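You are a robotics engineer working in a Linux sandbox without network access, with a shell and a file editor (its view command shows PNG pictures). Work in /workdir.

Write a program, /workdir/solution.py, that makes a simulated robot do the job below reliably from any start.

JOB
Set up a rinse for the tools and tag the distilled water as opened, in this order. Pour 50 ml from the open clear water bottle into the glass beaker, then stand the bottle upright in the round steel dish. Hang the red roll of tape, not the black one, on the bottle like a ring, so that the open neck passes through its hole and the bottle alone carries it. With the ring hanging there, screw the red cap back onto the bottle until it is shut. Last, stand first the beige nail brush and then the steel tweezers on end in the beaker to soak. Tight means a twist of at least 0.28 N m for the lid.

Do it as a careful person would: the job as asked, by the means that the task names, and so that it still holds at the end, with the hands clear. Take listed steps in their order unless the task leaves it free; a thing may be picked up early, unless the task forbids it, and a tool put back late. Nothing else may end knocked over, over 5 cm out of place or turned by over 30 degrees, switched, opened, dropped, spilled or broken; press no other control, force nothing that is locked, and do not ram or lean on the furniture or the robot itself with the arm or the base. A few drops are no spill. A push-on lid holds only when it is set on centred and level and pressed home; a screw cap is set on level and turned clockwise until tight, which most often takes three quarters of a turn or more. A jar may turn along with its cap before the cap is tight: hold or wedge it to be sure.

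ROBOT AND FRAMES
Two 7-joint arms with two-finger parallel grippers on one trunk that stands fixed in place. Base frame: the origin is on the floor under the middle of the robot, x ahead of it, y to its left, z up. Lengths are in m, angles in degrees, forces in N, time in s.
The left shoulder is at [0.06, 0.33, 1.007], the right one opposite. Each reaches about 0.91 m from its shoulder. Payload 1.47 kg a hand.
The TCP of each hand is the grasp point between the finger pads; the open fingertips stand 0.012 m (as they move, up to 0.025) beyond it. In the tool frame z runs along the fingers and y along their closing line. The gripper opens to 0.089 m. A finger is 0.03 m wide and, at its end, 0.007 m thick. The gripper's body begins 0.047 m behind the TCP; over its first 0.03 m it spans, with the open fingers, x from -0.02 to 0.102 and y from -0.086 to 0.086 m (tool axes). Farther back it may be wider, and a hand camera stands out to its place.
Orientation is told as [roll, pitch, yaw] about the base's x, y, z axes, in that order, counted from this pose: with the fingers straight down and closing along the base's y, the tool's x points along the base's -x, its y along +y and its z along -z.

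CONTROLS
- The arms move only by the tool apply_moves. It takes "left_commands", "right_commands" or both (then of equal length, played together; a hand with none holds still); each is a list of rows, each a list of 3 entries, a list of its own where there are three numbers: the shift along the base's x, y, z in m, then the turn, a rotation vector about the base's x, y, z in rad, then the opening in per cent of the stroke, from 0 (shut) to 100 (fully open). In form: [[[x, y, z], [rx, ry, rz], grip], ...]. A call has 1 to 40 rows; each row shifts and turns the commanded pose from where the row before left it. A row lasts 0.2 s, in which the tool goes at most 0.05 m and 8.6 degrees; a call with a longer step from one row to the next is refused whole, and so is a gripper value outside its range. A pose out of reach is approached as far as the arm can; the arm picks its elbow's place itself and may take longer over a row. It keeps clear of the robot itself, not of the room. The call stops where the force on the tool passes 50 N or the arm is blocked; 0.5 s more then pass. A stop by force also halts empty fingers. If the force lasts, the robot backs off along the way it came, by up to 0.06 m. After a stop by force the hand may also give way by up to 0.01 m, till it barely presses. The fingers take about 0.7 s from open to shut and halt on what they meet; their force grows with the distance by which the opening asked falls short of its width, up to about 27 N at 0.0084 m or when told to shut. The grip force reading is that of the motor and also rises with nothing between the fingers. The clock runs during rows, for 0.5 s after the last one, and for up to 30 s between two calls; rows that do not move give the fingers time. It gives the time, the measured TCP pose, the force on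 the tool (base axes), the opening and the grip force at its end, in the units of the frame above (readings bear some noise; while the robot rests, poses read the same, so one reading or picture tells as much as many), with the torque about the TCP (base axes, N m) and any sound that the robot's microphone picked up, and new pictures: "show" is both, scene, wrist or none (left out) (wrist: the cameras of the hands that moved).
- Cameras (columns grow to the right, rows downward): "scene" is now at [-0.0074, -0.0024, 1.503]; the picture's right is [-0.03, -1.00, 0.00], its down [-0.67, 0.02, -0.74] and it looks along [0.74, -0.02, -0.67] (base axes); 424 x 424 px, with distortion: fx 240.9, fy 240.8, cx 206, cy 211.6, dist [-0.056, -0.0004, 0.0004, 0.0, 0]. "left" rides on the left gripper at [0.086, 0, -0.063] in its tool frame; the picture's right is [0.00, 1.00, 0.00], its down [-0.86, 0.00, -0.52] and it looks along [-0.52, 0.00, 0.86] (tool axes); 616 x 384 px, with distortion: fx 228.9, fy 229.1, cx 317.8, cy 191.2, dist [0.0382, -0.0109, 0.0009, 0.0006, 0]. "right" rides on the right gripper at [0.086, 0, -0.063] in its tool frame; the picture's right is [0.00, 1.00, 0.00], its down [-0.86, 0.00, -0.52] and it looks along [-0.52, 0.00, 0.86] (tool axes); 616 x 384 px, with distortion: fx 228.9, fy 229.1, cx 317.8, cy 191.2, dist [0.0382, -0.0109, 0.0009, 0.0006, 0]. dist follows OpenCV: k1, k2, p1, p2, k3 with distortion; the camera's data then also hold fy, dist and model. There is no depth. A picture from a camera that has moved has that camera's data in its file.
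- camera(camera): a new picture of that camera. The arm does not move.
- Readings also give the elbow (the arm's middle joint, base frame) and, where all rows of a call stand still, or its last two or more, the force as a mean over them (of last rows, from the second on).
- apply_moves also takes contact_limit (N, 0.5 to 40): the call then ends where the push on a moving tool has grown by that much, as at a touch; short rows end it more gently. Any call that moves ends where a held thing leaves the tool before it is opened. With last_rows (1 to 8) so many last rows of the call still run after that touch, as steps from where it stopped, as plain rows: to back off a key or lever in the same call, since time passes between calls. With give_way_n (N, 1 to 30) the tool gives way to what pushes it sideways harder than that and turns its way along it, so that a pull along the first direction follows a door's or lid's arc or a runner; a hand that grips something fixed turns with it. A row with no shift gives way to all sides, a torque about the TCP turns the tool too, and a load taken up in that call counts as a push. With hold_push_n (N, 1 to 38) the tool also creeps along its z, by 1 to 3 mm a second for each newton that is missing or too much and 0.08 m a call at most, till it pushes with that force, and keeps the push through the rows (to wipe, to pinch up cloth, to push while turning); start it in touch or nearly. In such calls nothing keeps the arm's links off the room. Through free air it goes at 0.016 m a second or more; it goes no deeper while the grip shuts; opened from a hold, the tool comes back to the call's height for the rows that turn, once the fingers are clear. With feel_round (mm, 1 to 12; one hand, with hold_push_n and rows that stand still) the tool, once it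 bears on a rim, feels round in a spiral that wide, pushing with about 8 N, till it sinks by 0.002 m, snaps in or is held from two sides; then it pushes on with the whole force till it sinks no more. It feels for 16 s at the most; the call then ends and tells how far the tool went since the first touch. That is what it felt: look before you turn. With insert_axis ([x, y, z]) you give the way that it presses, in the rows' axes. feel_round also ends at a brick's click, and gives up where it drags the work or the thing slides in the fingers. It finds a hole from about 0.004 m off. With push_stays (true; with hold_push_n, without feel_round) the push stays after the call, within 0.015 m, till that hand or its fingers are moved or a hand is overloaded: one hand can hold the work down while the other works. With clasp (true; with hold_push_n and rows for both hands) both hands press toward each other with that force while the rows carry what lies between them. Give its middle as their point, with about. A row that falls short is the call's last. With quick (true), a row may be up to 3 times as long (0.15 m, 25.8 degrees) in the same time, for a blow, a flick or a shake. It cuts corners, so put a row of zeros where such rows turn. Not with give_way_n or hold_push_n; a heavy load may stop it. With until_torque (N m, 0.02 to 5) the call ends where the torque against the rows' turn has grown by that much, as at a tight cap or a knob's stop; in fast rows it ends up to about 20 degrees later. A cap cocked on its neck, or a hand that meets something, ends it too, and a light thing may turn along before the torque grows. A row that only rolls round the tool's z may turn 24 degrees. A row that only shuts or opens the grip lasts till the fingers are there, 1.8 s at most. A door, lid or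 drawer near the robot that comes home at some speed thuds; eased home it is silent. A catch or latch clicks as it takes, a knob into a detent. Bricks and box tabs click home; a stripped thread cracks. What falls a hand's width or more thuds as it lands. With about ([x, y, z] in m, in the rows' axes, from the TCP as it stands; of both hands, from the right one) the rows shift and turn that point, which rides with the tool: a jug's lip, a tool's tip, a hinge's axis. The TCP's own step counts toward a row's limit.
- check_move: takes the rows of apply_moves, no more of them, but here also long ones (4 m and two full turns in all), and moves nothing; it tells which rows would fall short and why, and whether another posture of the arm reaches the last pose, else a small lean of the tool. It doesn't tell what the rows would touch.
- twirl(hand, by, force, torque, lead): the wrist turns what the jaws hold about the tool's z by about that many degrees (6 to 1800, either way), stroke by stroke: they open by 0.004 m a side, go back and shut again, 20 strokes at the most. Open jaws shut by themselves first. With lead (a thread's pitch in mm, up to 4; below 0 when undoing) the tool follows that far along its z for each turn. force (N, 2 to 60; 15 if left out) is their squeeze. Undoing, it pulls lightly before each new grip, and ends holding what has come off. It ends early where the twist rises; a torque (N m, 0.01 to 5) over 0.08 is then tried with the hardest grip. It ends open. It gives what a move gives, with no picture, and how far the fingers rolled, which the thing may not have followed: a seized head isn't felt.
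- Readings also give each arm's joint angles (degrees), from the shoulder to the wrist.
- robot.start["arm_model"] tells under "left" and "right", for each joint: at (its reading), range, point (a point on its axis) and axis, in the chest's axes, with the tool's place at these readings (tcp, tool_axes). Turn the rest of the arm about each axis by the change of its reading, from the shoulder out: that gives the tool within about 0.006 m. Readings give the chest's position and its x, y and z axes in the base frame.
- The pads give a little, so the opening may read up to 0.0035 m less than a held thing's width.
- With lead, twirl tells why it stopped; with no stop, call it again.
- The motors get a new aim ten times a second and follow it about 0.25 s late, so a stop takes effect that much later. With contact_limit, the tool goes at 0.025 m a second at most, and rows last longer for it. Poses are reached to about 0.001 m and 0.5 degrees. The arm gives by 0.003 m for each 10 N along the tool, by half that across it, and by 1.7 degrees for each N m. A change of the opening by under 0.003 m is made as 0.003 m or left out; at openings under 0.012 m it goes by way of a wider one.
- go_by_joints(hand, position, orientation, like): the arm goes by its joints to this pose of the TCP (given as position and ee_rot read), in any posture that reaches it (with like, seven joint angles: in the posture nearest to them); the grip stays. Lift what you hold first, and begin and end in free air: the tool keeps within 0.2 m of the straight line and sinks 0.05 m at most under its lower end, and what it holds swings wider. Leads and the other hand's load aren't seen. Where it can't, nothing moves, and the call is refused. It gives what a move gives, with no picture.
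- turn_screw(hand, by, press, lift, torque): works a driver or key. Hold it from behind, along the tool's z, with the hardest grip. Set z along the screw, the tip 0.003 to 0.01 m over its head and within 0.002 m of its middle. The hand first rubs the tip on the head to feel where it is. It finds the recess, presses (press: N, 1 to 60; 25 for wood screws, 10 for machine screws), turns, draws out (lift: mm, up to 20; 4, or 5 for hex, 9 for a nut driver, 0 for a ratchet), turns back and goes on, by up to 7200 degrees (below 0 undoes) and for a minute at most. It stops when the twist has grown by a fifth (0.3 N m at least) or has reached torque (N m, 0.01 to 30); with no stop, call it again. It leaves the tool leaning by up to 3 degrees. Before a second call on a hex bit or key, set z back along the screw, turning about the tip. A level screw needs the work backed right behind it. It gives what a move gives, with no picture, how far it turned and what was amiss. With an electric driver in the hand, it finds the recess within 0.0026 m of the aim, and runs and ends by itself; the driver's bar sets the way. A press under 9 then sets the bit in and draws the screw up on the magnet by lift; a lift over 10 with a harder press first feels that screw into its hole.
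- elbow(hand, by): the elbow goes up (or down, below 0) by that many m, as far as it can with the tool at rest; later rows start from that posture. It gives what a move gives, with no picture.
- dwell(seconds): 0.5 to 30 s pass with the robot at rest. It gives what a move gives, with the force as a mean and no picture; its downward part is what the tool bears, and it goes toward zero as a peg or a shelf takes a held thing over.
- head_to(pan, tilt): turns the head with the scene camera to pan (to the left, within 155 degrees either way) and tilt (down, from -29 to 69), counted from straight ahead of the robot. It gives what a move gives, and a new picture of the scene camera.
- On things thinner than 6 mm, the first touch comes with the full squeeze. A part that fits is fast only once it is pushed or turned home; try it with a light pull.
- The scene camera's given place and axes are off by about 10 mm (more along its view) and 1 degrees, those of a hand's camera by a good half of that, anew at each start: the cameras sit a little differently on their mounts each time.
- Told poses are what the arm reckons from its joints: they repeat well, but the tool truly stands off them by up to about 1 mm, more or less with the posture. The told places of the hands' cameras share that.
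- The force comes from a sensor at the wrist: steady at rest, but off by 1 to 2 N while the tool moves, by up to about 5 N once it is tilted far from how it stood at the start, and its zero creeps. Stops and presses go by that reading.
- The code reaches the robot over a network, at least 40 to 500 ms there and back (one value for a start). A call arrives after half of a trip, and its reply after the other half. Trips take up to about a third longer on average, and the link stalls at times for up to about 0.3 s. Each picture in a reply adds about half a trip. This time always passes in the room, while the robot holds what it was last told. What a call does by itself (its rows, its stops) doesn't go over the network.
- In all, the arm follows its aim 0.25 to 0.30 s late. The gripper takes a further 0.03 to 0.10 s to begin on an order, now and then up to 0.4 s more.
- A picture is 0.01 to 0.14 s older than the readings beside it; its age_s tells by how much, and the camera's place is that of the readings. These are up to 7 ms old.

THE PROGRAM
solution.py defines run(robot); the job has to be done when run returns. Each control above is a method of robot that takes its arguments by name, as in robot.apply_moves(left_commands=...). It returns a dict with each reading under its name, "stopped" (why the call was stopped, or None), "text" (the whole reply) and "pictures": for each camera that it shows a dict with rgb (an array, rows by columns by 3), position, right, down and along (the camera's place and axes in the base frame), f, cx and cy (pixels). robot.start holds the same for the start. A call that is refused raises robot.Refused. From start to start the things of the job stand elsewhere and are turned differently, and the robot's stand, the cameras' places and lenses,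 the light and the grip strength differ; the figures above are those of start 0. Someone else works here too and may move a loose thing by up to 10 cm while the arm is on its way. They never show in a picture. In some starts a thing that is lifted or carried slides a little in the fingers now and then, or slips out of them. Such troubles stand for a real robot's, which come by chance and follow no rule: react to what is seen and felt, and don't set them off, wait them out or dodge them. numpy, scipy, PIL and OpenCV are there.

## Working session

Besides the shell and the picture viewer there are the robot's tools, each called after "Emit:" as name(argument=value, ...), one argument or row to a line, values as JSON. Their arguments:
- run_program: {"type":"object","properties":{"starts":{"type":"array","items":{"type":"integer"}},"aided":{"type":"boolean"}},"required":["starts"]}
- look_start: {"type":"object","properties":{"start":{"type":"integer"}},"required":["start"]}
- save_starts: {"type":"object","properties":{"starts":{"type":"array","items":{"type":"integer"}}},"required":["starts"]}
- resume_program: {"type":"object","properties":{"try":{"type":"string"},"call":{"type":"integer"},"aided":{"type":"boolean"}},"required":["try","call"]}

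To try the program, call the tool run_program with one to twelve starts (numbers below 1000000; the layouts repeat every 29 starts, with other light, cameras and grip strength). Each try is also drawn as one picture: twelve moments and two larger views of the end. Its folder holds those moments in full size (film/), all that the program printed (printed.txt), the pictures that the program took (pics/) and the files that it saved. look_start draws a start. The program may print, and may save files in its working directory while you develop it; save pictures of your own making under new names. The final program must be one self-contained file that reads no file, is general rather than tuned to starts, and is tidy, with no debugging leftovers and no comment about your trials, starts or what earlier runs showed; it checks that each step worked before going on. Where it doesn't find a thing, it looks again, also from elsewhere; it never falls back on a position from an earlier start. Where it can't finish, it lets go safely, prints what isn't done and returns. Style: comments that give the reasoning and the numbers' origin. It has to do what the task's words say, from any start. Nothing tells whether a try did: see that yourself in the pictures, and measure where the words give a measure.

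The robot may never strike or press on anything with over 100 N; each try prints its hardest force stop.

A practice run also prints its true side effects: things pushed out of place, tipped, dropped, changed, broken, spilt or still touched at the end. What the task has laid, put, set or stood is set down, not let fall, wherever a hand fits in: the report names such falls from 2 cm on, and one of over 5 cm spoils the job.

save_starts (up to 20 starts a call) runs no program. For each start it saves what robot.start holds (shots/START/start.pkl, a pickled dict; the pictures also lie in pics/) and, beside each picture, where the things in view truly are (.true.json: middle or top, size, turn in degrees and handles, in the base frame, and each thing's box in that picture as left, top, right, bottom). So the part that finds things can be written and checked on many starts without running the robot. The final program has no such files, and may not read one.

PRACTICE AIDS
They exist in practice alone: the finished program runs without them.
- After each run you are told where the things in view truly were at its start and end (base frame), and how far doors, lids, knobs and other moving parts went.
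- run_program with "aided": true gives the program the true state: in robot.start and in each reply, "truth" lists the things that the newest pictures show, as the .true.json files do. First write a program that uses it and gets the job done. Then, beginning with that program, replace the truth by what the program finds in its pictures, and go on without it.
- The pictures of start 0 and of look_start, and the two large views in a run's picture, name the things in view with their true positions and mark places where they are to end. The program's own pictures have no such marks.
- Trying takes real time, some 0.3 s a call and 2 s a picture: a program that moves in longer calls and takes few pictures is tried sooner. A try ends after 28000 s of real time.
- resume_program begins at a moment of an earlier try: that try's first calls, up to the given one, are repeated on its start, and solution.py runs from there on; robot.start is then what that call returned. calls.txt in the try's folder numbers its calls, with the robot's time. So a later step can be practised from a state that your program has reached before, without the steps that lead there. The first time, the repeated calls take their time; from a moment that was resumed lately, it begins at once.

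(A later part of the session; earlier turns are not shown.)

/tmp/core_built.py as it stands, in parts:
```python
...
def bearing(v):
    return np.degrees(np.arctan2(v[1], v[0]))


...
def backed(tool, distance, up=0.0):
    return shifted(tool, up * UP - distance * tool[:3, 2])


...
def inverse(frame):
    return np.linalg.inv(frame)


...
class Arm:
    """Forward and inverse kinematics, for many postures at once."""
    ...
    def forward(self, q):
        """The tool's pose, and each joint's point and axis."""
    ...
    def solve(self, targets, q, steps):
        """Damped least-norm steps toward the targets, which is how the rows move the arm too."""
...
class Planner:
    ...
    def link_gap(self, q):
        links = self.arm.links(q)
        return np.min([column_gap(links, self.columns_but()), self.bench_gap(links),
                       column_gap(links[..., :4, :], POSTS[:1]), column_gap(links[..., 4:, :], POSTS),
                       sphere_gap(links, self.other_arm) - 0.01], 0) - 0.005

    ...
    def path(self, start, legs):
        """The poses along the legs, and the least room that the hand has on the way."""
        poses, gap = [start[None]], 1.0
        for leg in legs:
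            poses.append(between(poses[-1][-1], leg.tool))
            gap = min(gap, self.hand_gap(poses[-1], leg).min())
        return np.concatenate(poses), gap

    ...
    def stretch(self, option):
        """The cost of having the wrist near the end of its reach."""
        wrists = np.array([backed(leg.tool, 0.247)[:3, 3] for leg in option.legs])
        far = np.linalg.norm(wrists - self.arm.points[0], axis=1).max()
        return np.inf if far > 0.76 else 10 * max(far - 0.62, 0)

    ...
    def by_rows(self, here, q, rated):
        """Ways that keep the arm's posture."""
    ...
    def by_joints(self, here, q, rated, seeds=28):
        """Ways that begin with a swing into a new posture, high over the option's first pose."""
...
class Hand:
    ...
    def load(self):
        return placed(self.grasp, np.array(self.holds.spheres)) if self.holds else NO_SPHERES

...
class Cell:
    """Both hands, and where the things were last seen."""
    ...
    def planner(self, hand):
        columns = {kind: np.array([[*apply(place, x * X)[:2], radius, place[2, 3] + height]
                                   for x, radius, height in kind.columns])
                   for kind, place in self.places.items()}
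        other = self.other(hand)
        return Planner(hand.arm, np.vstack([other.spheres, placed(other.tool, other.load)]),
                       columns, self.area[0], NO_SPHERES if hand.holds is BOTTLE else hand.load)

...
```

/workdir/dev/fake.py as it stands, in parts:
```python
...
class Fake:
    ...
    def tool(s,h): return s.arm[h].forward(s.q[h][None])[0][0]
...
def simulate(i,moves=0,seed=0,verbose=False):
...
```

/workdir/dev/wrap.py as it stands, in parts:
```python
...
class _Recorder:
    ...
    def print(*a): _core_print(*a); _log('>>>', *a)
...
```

```bash
cd /workdir/dev; export OMP_NUM_THREADS=1 OPENBLAS_NUM_THREADS=1; cat > t66.py <<'E'
import fake,os
from fake import *
np.set_printoptions(precision=3,suppress=True,linewidth=200)
go=C.Cell.go
def go3(self,hand,options,purpose):
    if purpose!=os.environ.get('G','to the bottle'): return go(self,hand,options,purpose)
    p=self.planner(hand); print({k.name:v[:2,3] for k,v in self.places.items()})
    for o in options:
        poses,gap=p.path(o.legs[0].tool,o.legs); r=[(o.cost,o)]
        w=[np.linalg.norm(backed(l.tool,.247)[:3,3]-p.arm.points[0]) for l in o.legs]
        a=p.by_rows(hand.tool,hand.posture,r); b=p.by_joints(hand.tool,hand.posture,r)
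        print('az %.0f gap %.3f stretch %.2f'%(bearing(o.legs[0].tool[:3,2]),gap,p.stretch(o)),np.array(w),'rows %.2f'%min([x.cost for x in a],default=99),'joints',[(round(x.cost,2),np.degrees(x.posture).round()) for x in sorted(b,key=lambda x:x.cost)[:1]])
    os._exit(0)
C.Cell.go=go3
simulate(int(sys.argv[1]))
E
python3 t66.py 25; cat > t67.py <<'E'
from core import *
st=pickle.load(open('/workdir/shots/0/start.pkl','rb')); a=Arm(st,'right'); print(a.points.round(3)); print(a.tool[:3,3])
q=np.tile(np.radians([50,0,-20,90,0,90,-100.]),(9,1)); q[:,3]=np.radians([23,30,60,90,120,140,150,162,175]); T,p,ax=a.forward(q)
print(np.linalg.norm(p[:,5]-p[:,0],axis=1).round(3), [round(np.linalg.norm(backed(t,.247)[:3,3]-a.points[0]),3) for t in T])
print((inverse(T[3])@np.c_[p[3],np.ones(7)].T).T.round(3))
E
python3 t67.py
```

```text
[[ 0.06 -0.33  1.01]
 [ 0.06 -0.33  1.01]
 [ 0.   -0.46  1.26]
 [ 0.04 -0.43  1.29]
 [ 0.29 -0.24  1.45]
 [ 0.29 -0.24  1.45]
 [ 0.34 -0.19  1.35]]
[ 0.34 -0.19  1.2 ]
[0.65 0.65 0.61 0.54 0.43 0.34 0.29 0.23 0.17] [np.float64(0.723), np.float64(0.721), np.float64(0.683), np.float64(0.599), np.float64(0.478), np.float64(0.382), np.float64(0.33), np.float64(0.268), np.float64(0.203)]
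[[ 0.08 -0.46  0.12  1.  ]
 [ 0.08 -0.46  0.12  1.  ]
 [ 0.08 -0.46 -0.17  1.  ]
 [ 0.07 -0.41 -0.17  1.  ]
 [ 0.01 -0.07 -0.25  1.  ]
 [ 0.01 -0.07 -0.25  1.  ]
 [-0.    0.   -0.15  1.  ]]
```

```bash
cd /workdir/dev; export OMP_NUM_THREADS=1 OPENBLAS_NUM_THREADS=1; python3 -u t66.py 25
```

```text
{'bottle': array([0.57 , 0.049]), 'beaker': array([ 0.54, -0.08]), 'dish': array([0.615, 0.36 ]), 'red tape': array([0.529, 0.588]), 'cap': array([0.57, 0.17]), 'nail brush': array([ 0.699, -0.252]), 'tweezers': array([ 0.552, -0.341])}
az -30 gap 0.053 stretch 0.20 [0.593 0.594 0.597 0.595 0.583 0.583 0.583 0.64 ] rows 99.00 joints []
az -20 gap 0.051 stretch 0.20 [0.531 0.536 0.545 0.553 0.541 0.541 0.541 0.64 ] rows 99.00 joints []
az -10 gap 0.049 stretch 0.20 [0.469 0.479 0.494 0.513 0.499 0.499 0.499 0.64 ] rows 99.00 joints []
az 0 gap 0.040 stretch 0.20 [0.409 0.424 0.446 0.476 0.461 0.461 0.461 0.64 ] rows 99.00 joints []
az 10 gap 0.034 stretch 0.20 [0.355 0.375 0.404 0.445 0.429 0.429 0.429 0.64 ] rows 99.00 joints []
az 20 gap 0.033 stretch 0.20 [0.311 0.336 0.371 0.422 0.405 0.405 0.405 0.64 ] rows 99.00 joints [(np.float64(5.55), array([ 98.,   6., -39., 143.,  45., -63., -19.]))]
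az 30 gap 0.030 stretch 0.20 [0.284 0.313 0.352 0.408 0.391 0.391 0.391 0.64 ] rows 99.00 joints []
az 40 gap 0.015 stretch 0.20 [0.28  0.309 0.35  0.406 0.389 0.389 0.389 0.64 ] rows 99.00 joints []
az 50 gap -0.004 stretch 0.20 [0.3   0.327 0.364 0.416 0.399 0.399 0.399 0.64 ] rows 1.29 joints []
az 60 gap -0.023 stretch 0.20 [0.339 0.361 0.392 0.436 0.42  0.42  0.42  0.64 ] rows 0.99 joints []
az 70 gap -0.023 stretch 0.20 [0.391 0.407 0.431 0.465 0.45  0.45  0.45  0.64 ] rows 1.06 joints []
az 80 gap -0.023 stretch 0.20 [0.449 0.46  0.478 0.5   0.487 0.487 0.487 0.64 ] rows 1.20 joints []
az 90 gap -0.023 stretch 0.20 [0.511 0.518 0.528 0.54  0.527 0.527 0.527 0.64 ] rows 1.30 joints []
```

```bash
cd /workdir/dev; export OMP_NUM_THREADS=1 OPENBLAS_NUM_THREADS=1; cat > t68.py <<'E'
import fake,os
from fake import *
np.set_printoptions(precision=3,suppress=True,linewidth=200)
go=C.Cell.go
def go3(self,hand,options,purpose):
    if purpose!=os.environ.get('G','to the bottle'): return go(self,hand,options,purpose)
    p=self.planner(hand)
    for o in options:
        az=round(bearing(o.legs[0].tool[:3,2]))
        if az not in (30,40,50,60): continue
        print('az',az)
        for l in o.legs[:6]:
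            g=np.random.default_rng(0).uniform(*p.arm.easy,(300,7)); q,ok=p.arm.solve(np.tile(l.tool,(300,1,1)),g,40); q=q[ok]; q=q[(q[:,5]>0)&(q[:,4]>0)]
            lg=p.link_gap(q); m=np.degrees(np.minimum(q-p.arm.low,p.arm.high-q).min(1)); i=np.argsort(-np.minimum(m,lg*1000))[:1]
            print('   ',len(q),np.degrees(q[i]).round(),lg[i],m[i], 'q7 range',np.degrees(np.sort(q[:,6]))[[0,len(q)//2,-1]].round() if len(q) else '')
    os._exit(0)
C.Cell.go=go3
simulate(int(sys.argv[1]))
E
python3 -u t68.py 25
```

```text
az 30
    68 [[139. 115. -89. 147. 170.  40. -58.]] [-0.039] [0.] q7 range [-68. -68. -58.]
    42 [[-53.  95.  77. 148. 165.  66.  93.]] [0.128] [7.354] q7 range [ 77. 115. 116.]
    43 [[-47.  94.  72. 140. 160.  65.  99.]] [0.128] [11.905] q7 range [ 81. 130. 130.]
    41 [[-41. 100.  77. 127. 161.  58.  95.]] [0.07] [10.793] q7 range [ 82. 124. 128.]
    64 [[116. 115. -97. 125. 172.  39. -58.]] [-0.086] [0.] q7 range [-60. -59. -58.]
    65 [[116. 115. -97. 125. 172.  39.  47.]] [-0.086] [0.] q7 range [45. 46. 47.]
az 40
    74 [[ 163.   17. -129.  150.  171.   51. -161.]] [0.101] [0.54] q7 range [-172. -142. -135.]
    44 [[ 125.  -66. -102.  145.  163.   52.  124.]] [0.147] [9.209] q7 range [ 74. 172. 172.]
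    42 [[ 129.  -85. -107.  137.  157.   48.  110.]] [0.117] [14.852] q7 range [ 81. 156. 172.]
    45 [[ 139.  -87. -105.  124.  159.   46.  110.]] [0.065] [12.624] q7 range [ 82. 142. 172.]
    0 [] [] [] q7 range 
    0 [] [] [] q7 range 
az 50
    112 [[109. -52. -82. 142. 157.  30. 147.]] [0.144] [15.11] q7 range [-172. -112.  172.]
    100 [[ 125.  -53. -103.  141.  147.   43.  149.]] [0.164] [21.182] q7 range [-172. -131.  172.]
    95 [[-46.  62.  69. 134. 145.  44. 143.]] [0.124] [27.299] q7 range [-172. -141.  172.]
    93 [[ 145.  -64. -113.  122.  148.   41.  143.]] [0.079] [24.127] q7 range [-172. -143.  172.]
    118 [[  74.   13.  -44.  128.  156.   53. -155.]] [0.131] [16.09] q7 range [-172. -116.  172.]
    118 [[-17.  15.  50. 126. 155.  45. -68.]] [0.187] [17.264] q7 range [-140.  -58.    2.]
az 60
    117 [[114. -74. -84. 131. 147.   8. 139.]] [0.198] [24.913] q7 range [-172. -124.  172.]
    111 [[120. -83. -96. 129. 136.  12. 137.]] [0.152] [29.851] q7 range [-172. -126.  172.]
    96 [[-52.  80.  77. 125. 128.  20. 145.]] [0.118] [27.012] q7 range [-172. -124.  172.]
    95 [[ 139.  -84. -102.  114.  133.   18.  139.]] [0.071] [29.212] q7 range [-172. -125.  172.]
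    114 [[  80.   19.  -55.  127.  143.   64. -143.]] [0.112] [29.133] q7 range [-172. -122.  172.]
    121 [[-36.  29.  69. 122. 135.  38. -67.]] [0.187] [37.259] q7 range [-150.  -48.    7.]
```

```bash
cd /workdir; cat src/c_find.py
```

```text
# ------------------------------------------------------------------------------ finding things
# A thing is found in two steps. Its cues are correlated with a map of the bench, made from all
# views at the cue's height; then its outlines are fitted to the edges in each picture.

def ramp(value, low, high):
    return np.clip((value - low) / (high - low), 0, 1)


# Against the bench's colour, red things have a redness near 0.5, the label's stripe -0.5 and the
# brush 0.13. Steel has a yellowness near -0.1, the brush 0.12 and the floor over 0.2.
def red(view):
    return ramp(view.redness, 0.2, 0.35)


def thin_red(view):
    return cv2.dilate(ramp(view.redness, 0.1, 0.22), np.ones((3, 3)))


def thin_teal(view):
    return cv2.dilate(ramp(-view.redness, 0.11, 0.2), np.ones((3, 3)))


def steel(view):
    return ramp(-view.yellowness, 0.03, 0.07) * ramp(-abs(view.redness), -0.16, -0.11)


def beige(view):
    return (ramp(view.redness, 0.04, 0.08) * ramp(-view.redness, -0.28, -0.21)
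            * ramp(view.redness - view.yellowness, -0.1, -0.05))


def bristly(view):
    return ramp(cv2.blur(view.thin_dark, (5, 5)), 0.025, 0.06)


def smooth_beige(view):
    return beige(view) * (1 - bristly(view))


def streak(view):
    return ramp(view.thin_dark, 0.05, 0.25)


def bare(view):
    tint = np.maximum(abs(view.redness), abs(view.yellowness))
    return ramp(-tint, -0.06, -0.035) * ramp(view.grey, 0.35, 0.5) * (1 - streak(view))


def ring(inner, outer):
    return lambda u, v: (np.hypot(u, v) >= inner) & (np.hypot(u, v) <= outer)


def slab(length, width, aside=0.0):
    return lambda u, v: (abs(u) <= length / 2) & (abs(v - aside) <= width / 2)


def border(length, width, thickness):
    return lambda u, v: (slab(length + 2 * thickness, width + 2 * thickness)(u, v)
                         & ~slab(length, width)(u, v))


def cylinder(radius, low, top):
    return np.vstack([circle(radius, low), circle(radius, top)])


def rounded(length, width, radius, z):
    arc = circle(radius, z, 20) @ turn(UP, 9)
    return arc + np.sign(arc) * [length / 2 - radius, width / 2 - radius, 0]


@dataclass(eq=False)
class Outline:
    """The silhouette of a convex body, as an edge or as a line in one of a View's images."""
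    body: np.ndarray
    image: str
    contrast: float          # the least that counts; below 0 where the image rises outward
    search: callable = edge_offsets
    tolerance: float = 0.0012
    hidden_by: np.ndarray = None    # another convex body; the part that it overlaps is left out
    steepest: float = 90.0          # degrees over the thing's own level from which it still shows


@dataclass(eq=False)
class Kind:
    name: str
    least: tuple             # the cue score and the outline support that it must reach
    cues: list               # (feature, height, a region that has it, a region that has not)
    outlines: list
    columns: list            # what it fills when it stands: (place along its x, radius, height)
    spheres: list = ()       # what it fills when it is carried
    long: bool = False       # whether it has a heading, along its x
    lopsided: bool = False   # whether its cues differ between its left and its right
    leftmost: float = 1.0    # the y beyond which the hand that needs it could not take it

    @property
    def radius(self):
        return max(abs(x) + radius for x, radius, _ in self.columns)


def red_body(radius, low, top, **more):
    return Outline(cylinder(radius, low, top), 'red_level', 0.05, **more)


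# The red outlines show up to 1 mm inside the true size, as the sides shade off toward them.
BOTTLE = Kind(
    'bottle', (0.17, 0.5),
    [(thin_red, COLLAR_TOP - 0.001, ring(0.014, 0.018), ring(0.026, 0.032)),
     (thin_teal, LABEL_TOP - 0.002, ring(0.035, 0.040), ring(0.054, 0.060))],
    [red_body(COLLAR_R, COLLAR_LOW, COLLAR_TOP, hidden_by=cylinder(0.0155, COLLAR_TOP + 0.002, BOTTLE_H)),
     # The label's top edge has its teal inside on the far half, and outside on the near half.
     # From above, the bottle's shoulder refracts it out of sight.
     *(Outline(circle(LABEL_R, LABEL_TOP, 60), 'red_level', side * 0.02, steepest=62,
               hidden_by=cylinder(LABEL_R, LABEL_TOP + side * 0.005, LABEL_TOP + side * 0.03))
       for side in (-1, 1))],
    [(0, BOTTLE_R, 0.18), (0, TAPE_R, 0.225), (0, CAP_R, BOTTLE_H + 0.006)],
    [[0, 0, h, BOTTLE_R] for h in (0.04, 0.07, 0.1, 0.13, SHOULDER_H)]
    + [[0, 0, 0.195, 0.023], [0, 0, 0.226, 0.018]] + [[*p, 0.01] for p in circle(0.029, 0.01, 8)])
BEAKER = Kind(
    'beaker', (0.25, 0.65),
    [(streak, BEAKER_H, ring(0.033, 0.036), ring(0.026, 0.030)),
     (streak, BEAKER_H, ring(0.033, 0.036), ring(0.040, 0.044))],
    [Outline(np.vstack([circle(0.0348, BEAKER_H), circle(0.0344, 0.093), [0.0384, 0, 0.094]]),
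             'grey', 0.15, line_offsets, tolerance=0.0025)],                     # rim and spout
    [(0, BEAKER_R + 0.003, BEAKER_H)])
DISH = Kind(
    'dish', (0.3, 0.55),
    [(steel, DISH_H - 0.01, ring(0, 0.064), ring(0.082, 0.095))],
    [Outline(circle(DISH_R, DISH_H, 60), 'warm_level', -0.03)],
    [(0, DISH_R, DISH_H)])
TAPE = Kind(
    'red tape', (0.2, 0.55),
    [(red, TAPE_H, ring(0.023, 0.029), ring(0, 0.015)),
     (red, TAPE_H, ring(0.023, 0.029), ring(0.046, 0.052))],
    [red_body(0.0306, 0.0005, TAPE_H), Outline(circle(TAPE_CORE_R, TAPE_H), 'red_level', -0.05)],
    [(0, TAPE_R, TAPE_H)],
    [[*p, 0.011] for p in circle(0.022, TAPE_H / 2, 8)])
CAP = Kind(
    'cap', (0.35, 0.55),
    [(red, CAP_H, ring(0, 0.015), ring(0.023, 0.029))],
    [Outline(np.vstack([circle(0.017), circle(0.0161, 0.0208), circle(0.0151, CAP_H)]), 'red_level', 0.05)],
    [(0, CAP_R, CAP_H)],
    [[0, 0, CAP_H / 2, 0.019]])
NAIL_BRUSH = Kind(
    'nail brush', (0.22, 0.65),
    [(beige, 0.03, slab(0.088, 0.030), border(0.105, 0.048, 0.008)),
     (smooth_beige, 0.03, slab(0.07, 0.016), border(0.105, 0.048, 0.008))],
    [Outline(np.vstack([rounded(0.0942, 0.0354, 0.0126, z) for z in (0.017, 0.031)]
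                       + [rounded(0.09, 0.0312, 0.0105, BRUSH[2])]), 'red_level', 0.02)],
    [(x, 0.02, BRUSH[2]) for x in (-0.03, -0.01, 0.01, 0.03)],
    [[x, 0, BRUSH[2] / 2, 0.021] for x in (-0.03, -0.01, 0.01, 0.03)], long=True)
STEEL_TWEEZERS = Kind(                                       # their x points to the tips
    'tweezers', (0.4, 0.68),
    [(streak, 0.004, slab(0.1, 0.007), border(0.14, 0.02, 0.006)),
     (bare, 0.004, slab(0.1, 0.008, 0.015), slab(0.1, 0.005)),
     (bare, 0.004, slab(0.1, 0.008, -0.015), slab(0.1, 0.005))],
    [],
    [(x, 0.008, TWEEZERS[2]) for x in np.linspace(-0.055, 0.055, 8)],
    [[x, 0, TWEEZERS[2] / 2, 0.007] for x in np.linspace(-0.054, 0.054, 7)], long=True, leftmost=0.25)
KINDS = (BOTTLE, BEAKER, DISH, TAPE, CAP, NAIL_BRUSH, STEEL_TWEEZERS)


def rolled_brush(roll, cues, **more):
    """How the brush looks when it lies rolled over by this angle. It fills the same room."""
    frame = pose(BRUSH[2] / 2 * UP, turn(X, roll)) @ pose(-BRUSH[2] / 2 * UP)
    return replace(NAIL_BRUSH, cues=cues, **more, outlines=[
        replace(outline, body=apply(frame, outline.body)) for outline in NAIL_BRUSH.outlines])


# After a fall it may lie on its back, or on its side and leaning on its bristles.
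BRUSH_ON_BACK = rolled_brush(180, [(beige, 0.014, slab(0.088, 0.030), border(0.105, 0.048, 0.008)),
                                   (bristly, 0.025, slab(0.07, 0.016), border(0.125, 0.07, 0.008))])
BRUSH_ON_SIDE = rolled_brush(77, [(beige, 0.03, slab(0.086, 0.014, -0.006), border(0.105, 0.056, 0.008)),
                                  (bristly, 0.022, slab(0.074, 0.012, 0.012), slab(0.08, 0.01, -0.007))],
                             lopsided=True)
GUISES = {NAIL_BRUSH: (NAIL_BRUSH, BRUSH_ON_BACK, BRUSH_ON_SIDE)}

CELL = 0.002
REACH = np.array([[0.36, -0.76], [0.88, 0.76]])              # the area in which the hands can work


def bench_map(views, feature, height, area):
    """A feature on a level plane, averaged over the views, and where it was seen at all."""
    columns, rows = np.ceil((area[1] - area[0]) / CELL).astype(int)
    cells = np.array([[CELL, 0, area[0, 0]], [0, CELL, area[0, 1]], [0, 0, height], [0, 0, 1]])
    grid = np.stack([*np.meshgrid(np.arange(columns), np.arange(rows)),
                     np.ones((rows, columns))], -1).astype(np.float32)
    total, weights = np.zeros((2, rows, columns), np.float32)
    for view in views:
        warp = view.lens @ inverse(view.camera)[:3] @ cells
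        value, clear = (cv2.warpPerspective(image, warp, (columns, rows),
                                            flags=cv2.INTER_LINEAR | cv2.WARP_INVERSE_MAP)
                        for image in (feature(view), view.clear))
        depth = grid @ warp[2].astype(np.float32)
        weight = clear * (depth > 0.02) / np.maximum(depth, 0.1) ** 2     # near views are sharper
        total += value * weight
        weights += weight
    return total / (weights + 1e-6), (weights > 0.5).astype(np.float32)


def candidates(kind, views, area, floor=BENCH, count=3):
    """The poses within the area at which the kind's cues fit best, with their scores."""
    area = np.minimum(area, [1, kind.leftmost]) + [[-0.1], [0.1]]
    maps = {cue[:2]: None for cue in kind.cues}
    for feature, height in maps:
        value, seen = bench_map(views, feature, floor + height, area)
        maps[feature, height] = value / np.maximum(cv2.blur(seen, (15, 15)), 0.6)
    x, y = np.meshgrid(*[np.arange(-48, 49) * CELL] * 2)
    headings, scores = np.arange(0, 360 if kind.lopsided else 180, 6) if kind.long else [0], []
    for angle in headings:
        c, s, _ = heading(angle)
        score = 1.0
        for feature, height, *regions in kind.cues:
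            has, lacks = (region(c * x + s * y, c * y - s * x) for region in regions)
            kernel = (has / has.sum() - lacks / lacks.sum()).astype(np.float32)
            rim = min(np.argmax(kernel.any(0)), np.argmax(kernel.any(1)),
                      np.argmax(kernel.any(0)[::-1]), np.argmax(kernel.any(1)[::-1]))
            contrast = cv2.filter2D(maps[feature, height], -1, kernel[rim:97 - rim, rim:97 - rim])
            score = score * np.maximum(contrast[50:-50, 50:-50], 0)
        scores.append(score)
    best, which = np.max(scores, 0) ** (1 / len(kind.cues)), np.argmax(scores, 0)
    found = []
    for _ in range(count):
        row, column = np.unravel_index(np.argmax(best), best.shape)
        place = area[0] + 0.1 + CELL * np.array([column, row])
        found.append((best[row, column], pose([*place, floor], turn(UP, headings[which[row, column]]))))
        cv2.circle(best, (int(column), int(row)), 20, -1, -1)
    return found


def silhouette(view, body):
    """Points along the outline that a convex body shows, their pixels and outward normals."""
    # The outline is taken in a camera turned toward the body, as part of it may be out of view.
    eye = view.camera[:3, 3]
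    local = (body - eye) @ axes_from(body.mean(0) - eye, view.camera[:3, 0])
    flat = view.lens[0, 0] * local[:, :2] / np.maximum(local[:, 2:], 0.005)
    a = cv2.convexHull(flat.astype(np.float32), returnPoints=False)[:, 0]
    b = np.roll(a, -1)
    lengths = np.linalg.norm(flat[b] - flat[a], axis=1)
    ends = np.cumsum(lengths)
    marks = np.linspace(0, ends[-1], int(np.clip(ends[-1] / 3, 24, 100)), endpoint=False)
    side = np.searchsorted(ends, marks, 'right')
    edges = body[b[side]] - body[a[side]]
    points = body[b[side]] - ((ends[side] - marks) / lengths[side])[:, None] * edges
    pixels = view.project(points)
    return points, pixels, unit(view.project(points + 0.01 * edges) - pixels)[:, ::-1] * [1, -1]


def sight(view, outline, place, slack):
    """Look for an outline in a picture, up to `slack` from where it should be.

    Returns its visible points, the pixels found for them, their normals times the trust in each,
    and three amounts of outline: that found in its place, that visible, and the least worth trusting.
    """
    points, pixels, normals = silhouette(view, apply(place, outline.body))
    depth = apply(inverse(view.camera), points)[:, 2]
    visible = (depth > 0.02) & (np.min([sample(view.clear, pixels + d * normals)[:, 0]
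                                        for d in (-2, 2)], 0) > 0.99)
    if outline.hidden_by is not None:
        hull = cv2.convexHull(view.project(apply(place, outline.hidden_by)).astype(np.float32))
        visible &= [cv2.pointPolygonTest(hull, tuple(p), False) < 0 for p in pixels]
    toward_camera = unit(apply(inverse(place), view.camera[:3, 3]) - outline.body.mean(0))
    if not visible.any() or toward_camera[2] > heading(outline.steepest)[1]:
        return None
    whole, points, pixels, normals = len(points), points[visible], pixels[visible], normals[visible]
    scale = view.lens[0, 0] / depth[visible]                             # px to the metre
    reach = round(np.clip(max(slack, outline.tolerance, 0.002) * scale.mean(), 2.5, 25) * 2) / 2
    image = np.sign(outline.contrast, dtype=np.float32) * getattr(view, outline.image)
    offsets, strength = outline.search(image, pixels, normals, reach, scale)
    found = strength > abs(outline.contrast)
    trust = found / np.sqrt(1 + (offsets / (0.35 * reach)) ** 2)
    hits = found & (abs(offsets) < np.maximum(1.5, outline.tolerance * scale))
    return (points, pixels + offsets[:, None] * normals, normals * trust[:, None],
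            scale.mean() * np.array([hits.sum(), len(hits), min(0.3 * whole, 13)]))


def fit(kind, views, guess, spread, about=None, slack=0.006):
    """Fit a thing's outlines to the pictures, starting up to `slack` off.

    `spread` is how far the pose may differ from the guess (shifts, then turns in rad) in the
    frame `about`. Returns the pose and the share of the visible outline that was found on it.
    """
    about = guess if about is None else about
    x = np.zeros(6)

    def changed(x):
        return about @ nudge(x) @ inverse(about) @ guess

    for share in (1, 0.6, 0.3, 0.15, 0):
        now = changed(x)
        sightings = [(view, *seen) for view in views for outline in kind.outlines
                     for seen in [sight(view, outline, now, slack * share)] if seen]
        if not sightings:
            return guess, 0.0
        x = gauss_newton(lambda x: np.concatenate(
            [((view.project(apply(changed(x) @ inverse(now), points)) - target) * normals).sum(1)
             for view, points, target, normals, _ in sightings]), x, np.maximum(spread, 1e-6))
    hits, shown, least = np.array([seen[-1] for seen in sightings]).T
    return changed(x), hits.sum() / max(shown.sum(), least.max())


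def match_tweezers(views, guess):
    """Place the tweezers by their shade, as their thin shiny arms have no outline to rely on.

    They show as a dark spindle that begins abruptly at the closed end, and widens and fades
    toward the tips. Returns the pose and a support: the tweezers correlate with that spindle by
    0.95 or more, other thin dark things by 0.92 at the most.
    """
    u, v = np.meshgrid(np.arange(-100, 101), np.arange(-40, 41))         # mm along and across
    points = apply(guess, np.stack([u, v, np.full(u.shape, 4)], -1) / 1000)
    total, weights = np.zeros((2, *u.shape), np.float32)
    for view in views:
        pixels = view.project(points)
        shade = cv2.GaussianBlur(sample(view.shade, pixels), (0, 0), 1)
        around = cv2.morphologyEx(shade, cv2.MORPH_CLOSE, np.ones((25, 1)))
        on_wood = ramp(around / max(np.median(around[30:-30]), 0.05), 0.6, 0.8)   # not beyond its edge
        weight = (cv2.erode(sample(view.clear, pixels), np.ones((5, 5)))
                  / np.linalg.norm(view.camera[:3, 3] - guess[:3, 3]) ** 4)
        total += weight * on_wood * np.clip((around - shade) / (abs(around) + 0.05), 0, 0.7)
        weights += weight
    u, v, found = u[20:-20, 25:-25], v[20:-20, 25:-25], []
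    for angle in (flip + a for flip in (0, 180) for a in range(-10, 11)):
        c, s, _ = heading(angle)
        along, across = c * u + s * v, c * v - s * u
        spindle = (np.interp(along, [-65, -56, -28, 0, 28, 56, 64], [0, 0.26, 0.43, 0.44, 0.33, 0.11, 0])
                   * np.exp(-0.5 * (across / (5.1 + along / 43)) ** 2)).astype(np.float32)
        likeness = cv2.matchTemplate(total / (weights + 1e-6), spindle, cv2.TM_CCOEFF_NORMED)
        _, best, _, (column, row) = cv2.minMaxLoc(likeness)
        found.append((best, angle, (column - 25) / 1000, (row - 20) / 1000))
    best, angle, x, y = max(found)
    return guess @ pose([x, y, 0], turn(UP, angle)), ramp(best, 0.8, 1)


def refine(kind, views, guess):
    """Fit a thing that rests on a level surface, at the height of the guess."""
    if kind is STEEL_TWEEZERS:
        return match_tweezers(views, guess)
    place, support = fit(kind, views, guess, np.array([0.01, 0.01, 0, 0, 0, 0.1 * kind.long]))
    if kind is BEAKER and support > 0.2:         # its spout may point any way, and matters no further
        place, support = max((fit(kind, views, pose(guess[:3, 3], turn(UP, angle)),
                                  np.array([0.01, 0.01, 0, 0, 0, 0.1])) for angle in range(0, 360, 30)),
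                             key=lambda fitted: fitted[1])
        place = pose(place[:3, 3])
    return place, support


def finds(kind, views, area, floor=BENCH):
    """The places at which both a kind's cues and its outlines are there, each with its merit."""
    for score, guess in candidates(kind, views, area, floor):
        if score > kind.least[0]:
            place, support = refine(kind, views, guess)
            if support > kind.least[1]:
                yield score * support, place


def find(kind, views, area, floor=BENCH):
    """Where the thing stands, or None."""
    return max(finds(kind, views, area, floor), key=lambda found: found[0], default=(0, None))[1]


def track(kind, views, before):
    """Where a thing is that was last seen at `before`, or None."""
    place, support = refine(kind, views, before)
    if support >= kind.least[1]:
        return place
    # Someone may move a thing by up to 10 cm. If it is nowhere else, a poor view of it will do.
    elsewhere = find(kind, views, before[:2, 3] + [[-0.13], [0.13]], before[2, 3])
    return place if elsewhere is None and support >= 0.7 * kind.least[1] else elsewhere


def bench_area(views):
    """The corners of the bench's front part, where there is bare wood and so room for things."""
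    wood = bench_map(views, bare, BENCH, REACH)[0] > 0.5
    front = np.argmax(wood.mean(0) > 0.3)
    rows = np.nonzero(wood[:, front + 10:front + 100].mean(1) > 0.3)[0]
    low = REACH[0] + CELL * np.array([front, rows[0]])
    return np.array([low, [min(low[0] + 0.36, REACH[1, 0]), REACH[0, 1] + CELL * rows[-1]]])
```

```bash
cd /workdir; cat dev/ed.py dev/e_slip.py dev/e_level.py; cat dev/core.py | head -50
```

```text
def sub(f,a,b):
    f='/workdir/src/'+f; s=open(f).read(); assert s.count(a)==1,(f,a,s.count(a)); open(f,'w').write(s.replace(a,b))
def cut(f,a,b,new):
    f='/workdir/src/'+f; s=open(f).read(); assert s.count(a)==1,(f,a,s.count(a)); i=s.index(a); j=s.index(b,i+1) if b else len(s); open(f,'w').write(s[:i]+new+s[j:])

# ---- experiment: let a load go part-way through its carry, to practise the recovery
_SLIPS = {NAIL_BRUSH}
_play = Hand.play
def _play2(self, rows, **options):
    kind = self.holds
    if kind in _SLIPS and not options and 'let_go' not in _who():
        if not hasattr(self, 'fuse'): self.fuse = np.random.default_rng(int(self.tool[0, 3] * 1e5)).integers(8, 34)
        if self.fuse < len(rows):
            _SLIPS.discard(kind); still = [0, 0, 0]; n = self.fuse; del self.fuse
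            if n: _play(self, rows[:n])
            print('FORCED DROP at', self.thing[:3, 3].round(3), 'lean', round(lean(self.thing)))
            return _play(self, [[still, still, 70]] * 3 + [[still, still, 0]] * 5)
        self.fuse -= len(rows)
    return _play(self, rows, **options)
Hand.play = _play2

# ---- experiment: picture the water's level from the side
_stand = Job.stand_bottle
def _stand2(self):
    _stand(self)
    try:
        b, options = self.places[BEAKER][:3, 3], []
        for az in range(-30, 91, 15):
            axes = axes_from(heading(az) * np.cos(0.75) - UP * np.sin(0.75), -UP)
            eye = b - 0.17 * heading(az) + 0.065 * UP
            tool = pose(eye - axes @ [0.086, 0, -0.063], axes)
            axes = axes_from(heading(az) * np.cos(0.15) - UP * np.sin(0.15), UP)
            tool = pose(b - 0.1 * heading(az) + 0.065 * UP, axes)
            options.append(Option([Leg(tool, STROKE)]))
        self.go(self.right, options, 'level'); self.right.look()
    except Trouble as t: print('level', t)
Job.stand_bottle = _stand2
import glob,os,sys,pickle,time,json
_src=''.join(open(f).read() for f in sorted(glob.glob('/workdir/src/*.py')))
open('/tmp/core_built.py','w').write(_src)
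sys.path.insert(0,'/tmp')
from core_built import *
import core_built as C
np.set_printoptions(precision=2,suppress=True,linewidth=180)
def tr(rep):
    t=rep['truth']
    return t['things'] if isinstance(t,dict) else t
def mkviews(L,eyes=None):
    eyes=eyes or {h:Eye() for h in HANDS}
    return [View(r['pictures'][h],eyes[h],pose(r[h+'_position'],from_angles(r[h+'_ee_rot'])),r[h+'_gripper_width']) for r in L for h in HANDS],eyes
def survey_views(f):
    L=pickle.load(open(f,'rb')); V,eyes=mkviews(L); cal=pickle.load(open('/workdir/dev/cal2.pkl','rb'))
    key=[k for k in cal if k.split('/')[-2]==f.split('/')[-2]][0]
    for h in HANDS: eyes[h].mount,eyes[h].wood=cal[key][h]
    return L,V
NAMES={BOTTLE:'distilled water bottle',BEAKER:'beaker',DISH:'parts dish',TAPE:'insulating tape',CAP:'lid',NAIL_BRUSH:'nail brush',STEEL_TWEEZERS:'tweezers'}
def overlay(v,kind,p,size=260,pad=1.5,label=''):
    B=np.vstack([apply(p,o.body) for o in kind.outlines])
    uv=np.clip(v.project(B[apply(inverse(v.camera),B)[:,2]>0.015]),0,v.size)
    if not len(uv) or np.ptp(uv,axis=0).max()<3: return np.zeros((size,size,3),np.uint8)
    c=(uv.min(0)+uv.max(0))/2; r=np.ptp(uv,axis=0).max()/2*pad; s=size/(2*r)
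    M=np.array([[s,0,size/2-s*c[0]],[0,s,size/2-s*c[1]]]); im=cv2.warpAffine(v.rgb,M,(size,size),flags=cv2.INTER_CUBIC)
    for o in kind.outlines:
        for q in np.clip(silhouette(v,apply(p,o.body))[1],-999,1999): cv2.circle(im,tuple(((q@M[:,:2].T+M[:,2])*16).astype(int)),12,(0,255,0),-1,cv2.LINE_AA,4)
    cv2.putText(im,label,(2,12),0,0.4,(255,255,0)); return im
def sheet(ims,cols,path='/workdir/v/a.png'):
    ims=list(ims)
    while len(ims)%cols: ims.append(np.zeros_like(ims[0]))
    cv2.imwrite(path,np.vstack([np.hstack(ims[i:i+cols]) for i in range(0,len(ims),cols)])[...,::-1])
def true_pose(T,k,near=None):
    tt=[t for t in T if t['name']==NAMES[k] and (k is not TAPE or t['size'][0]>0.058)]
    if not tt: return None
    t=tt[0]; return pose([*t.get('centre',t.get('top'))[:2],BENCH],turn(UP,t['yaw']))
```

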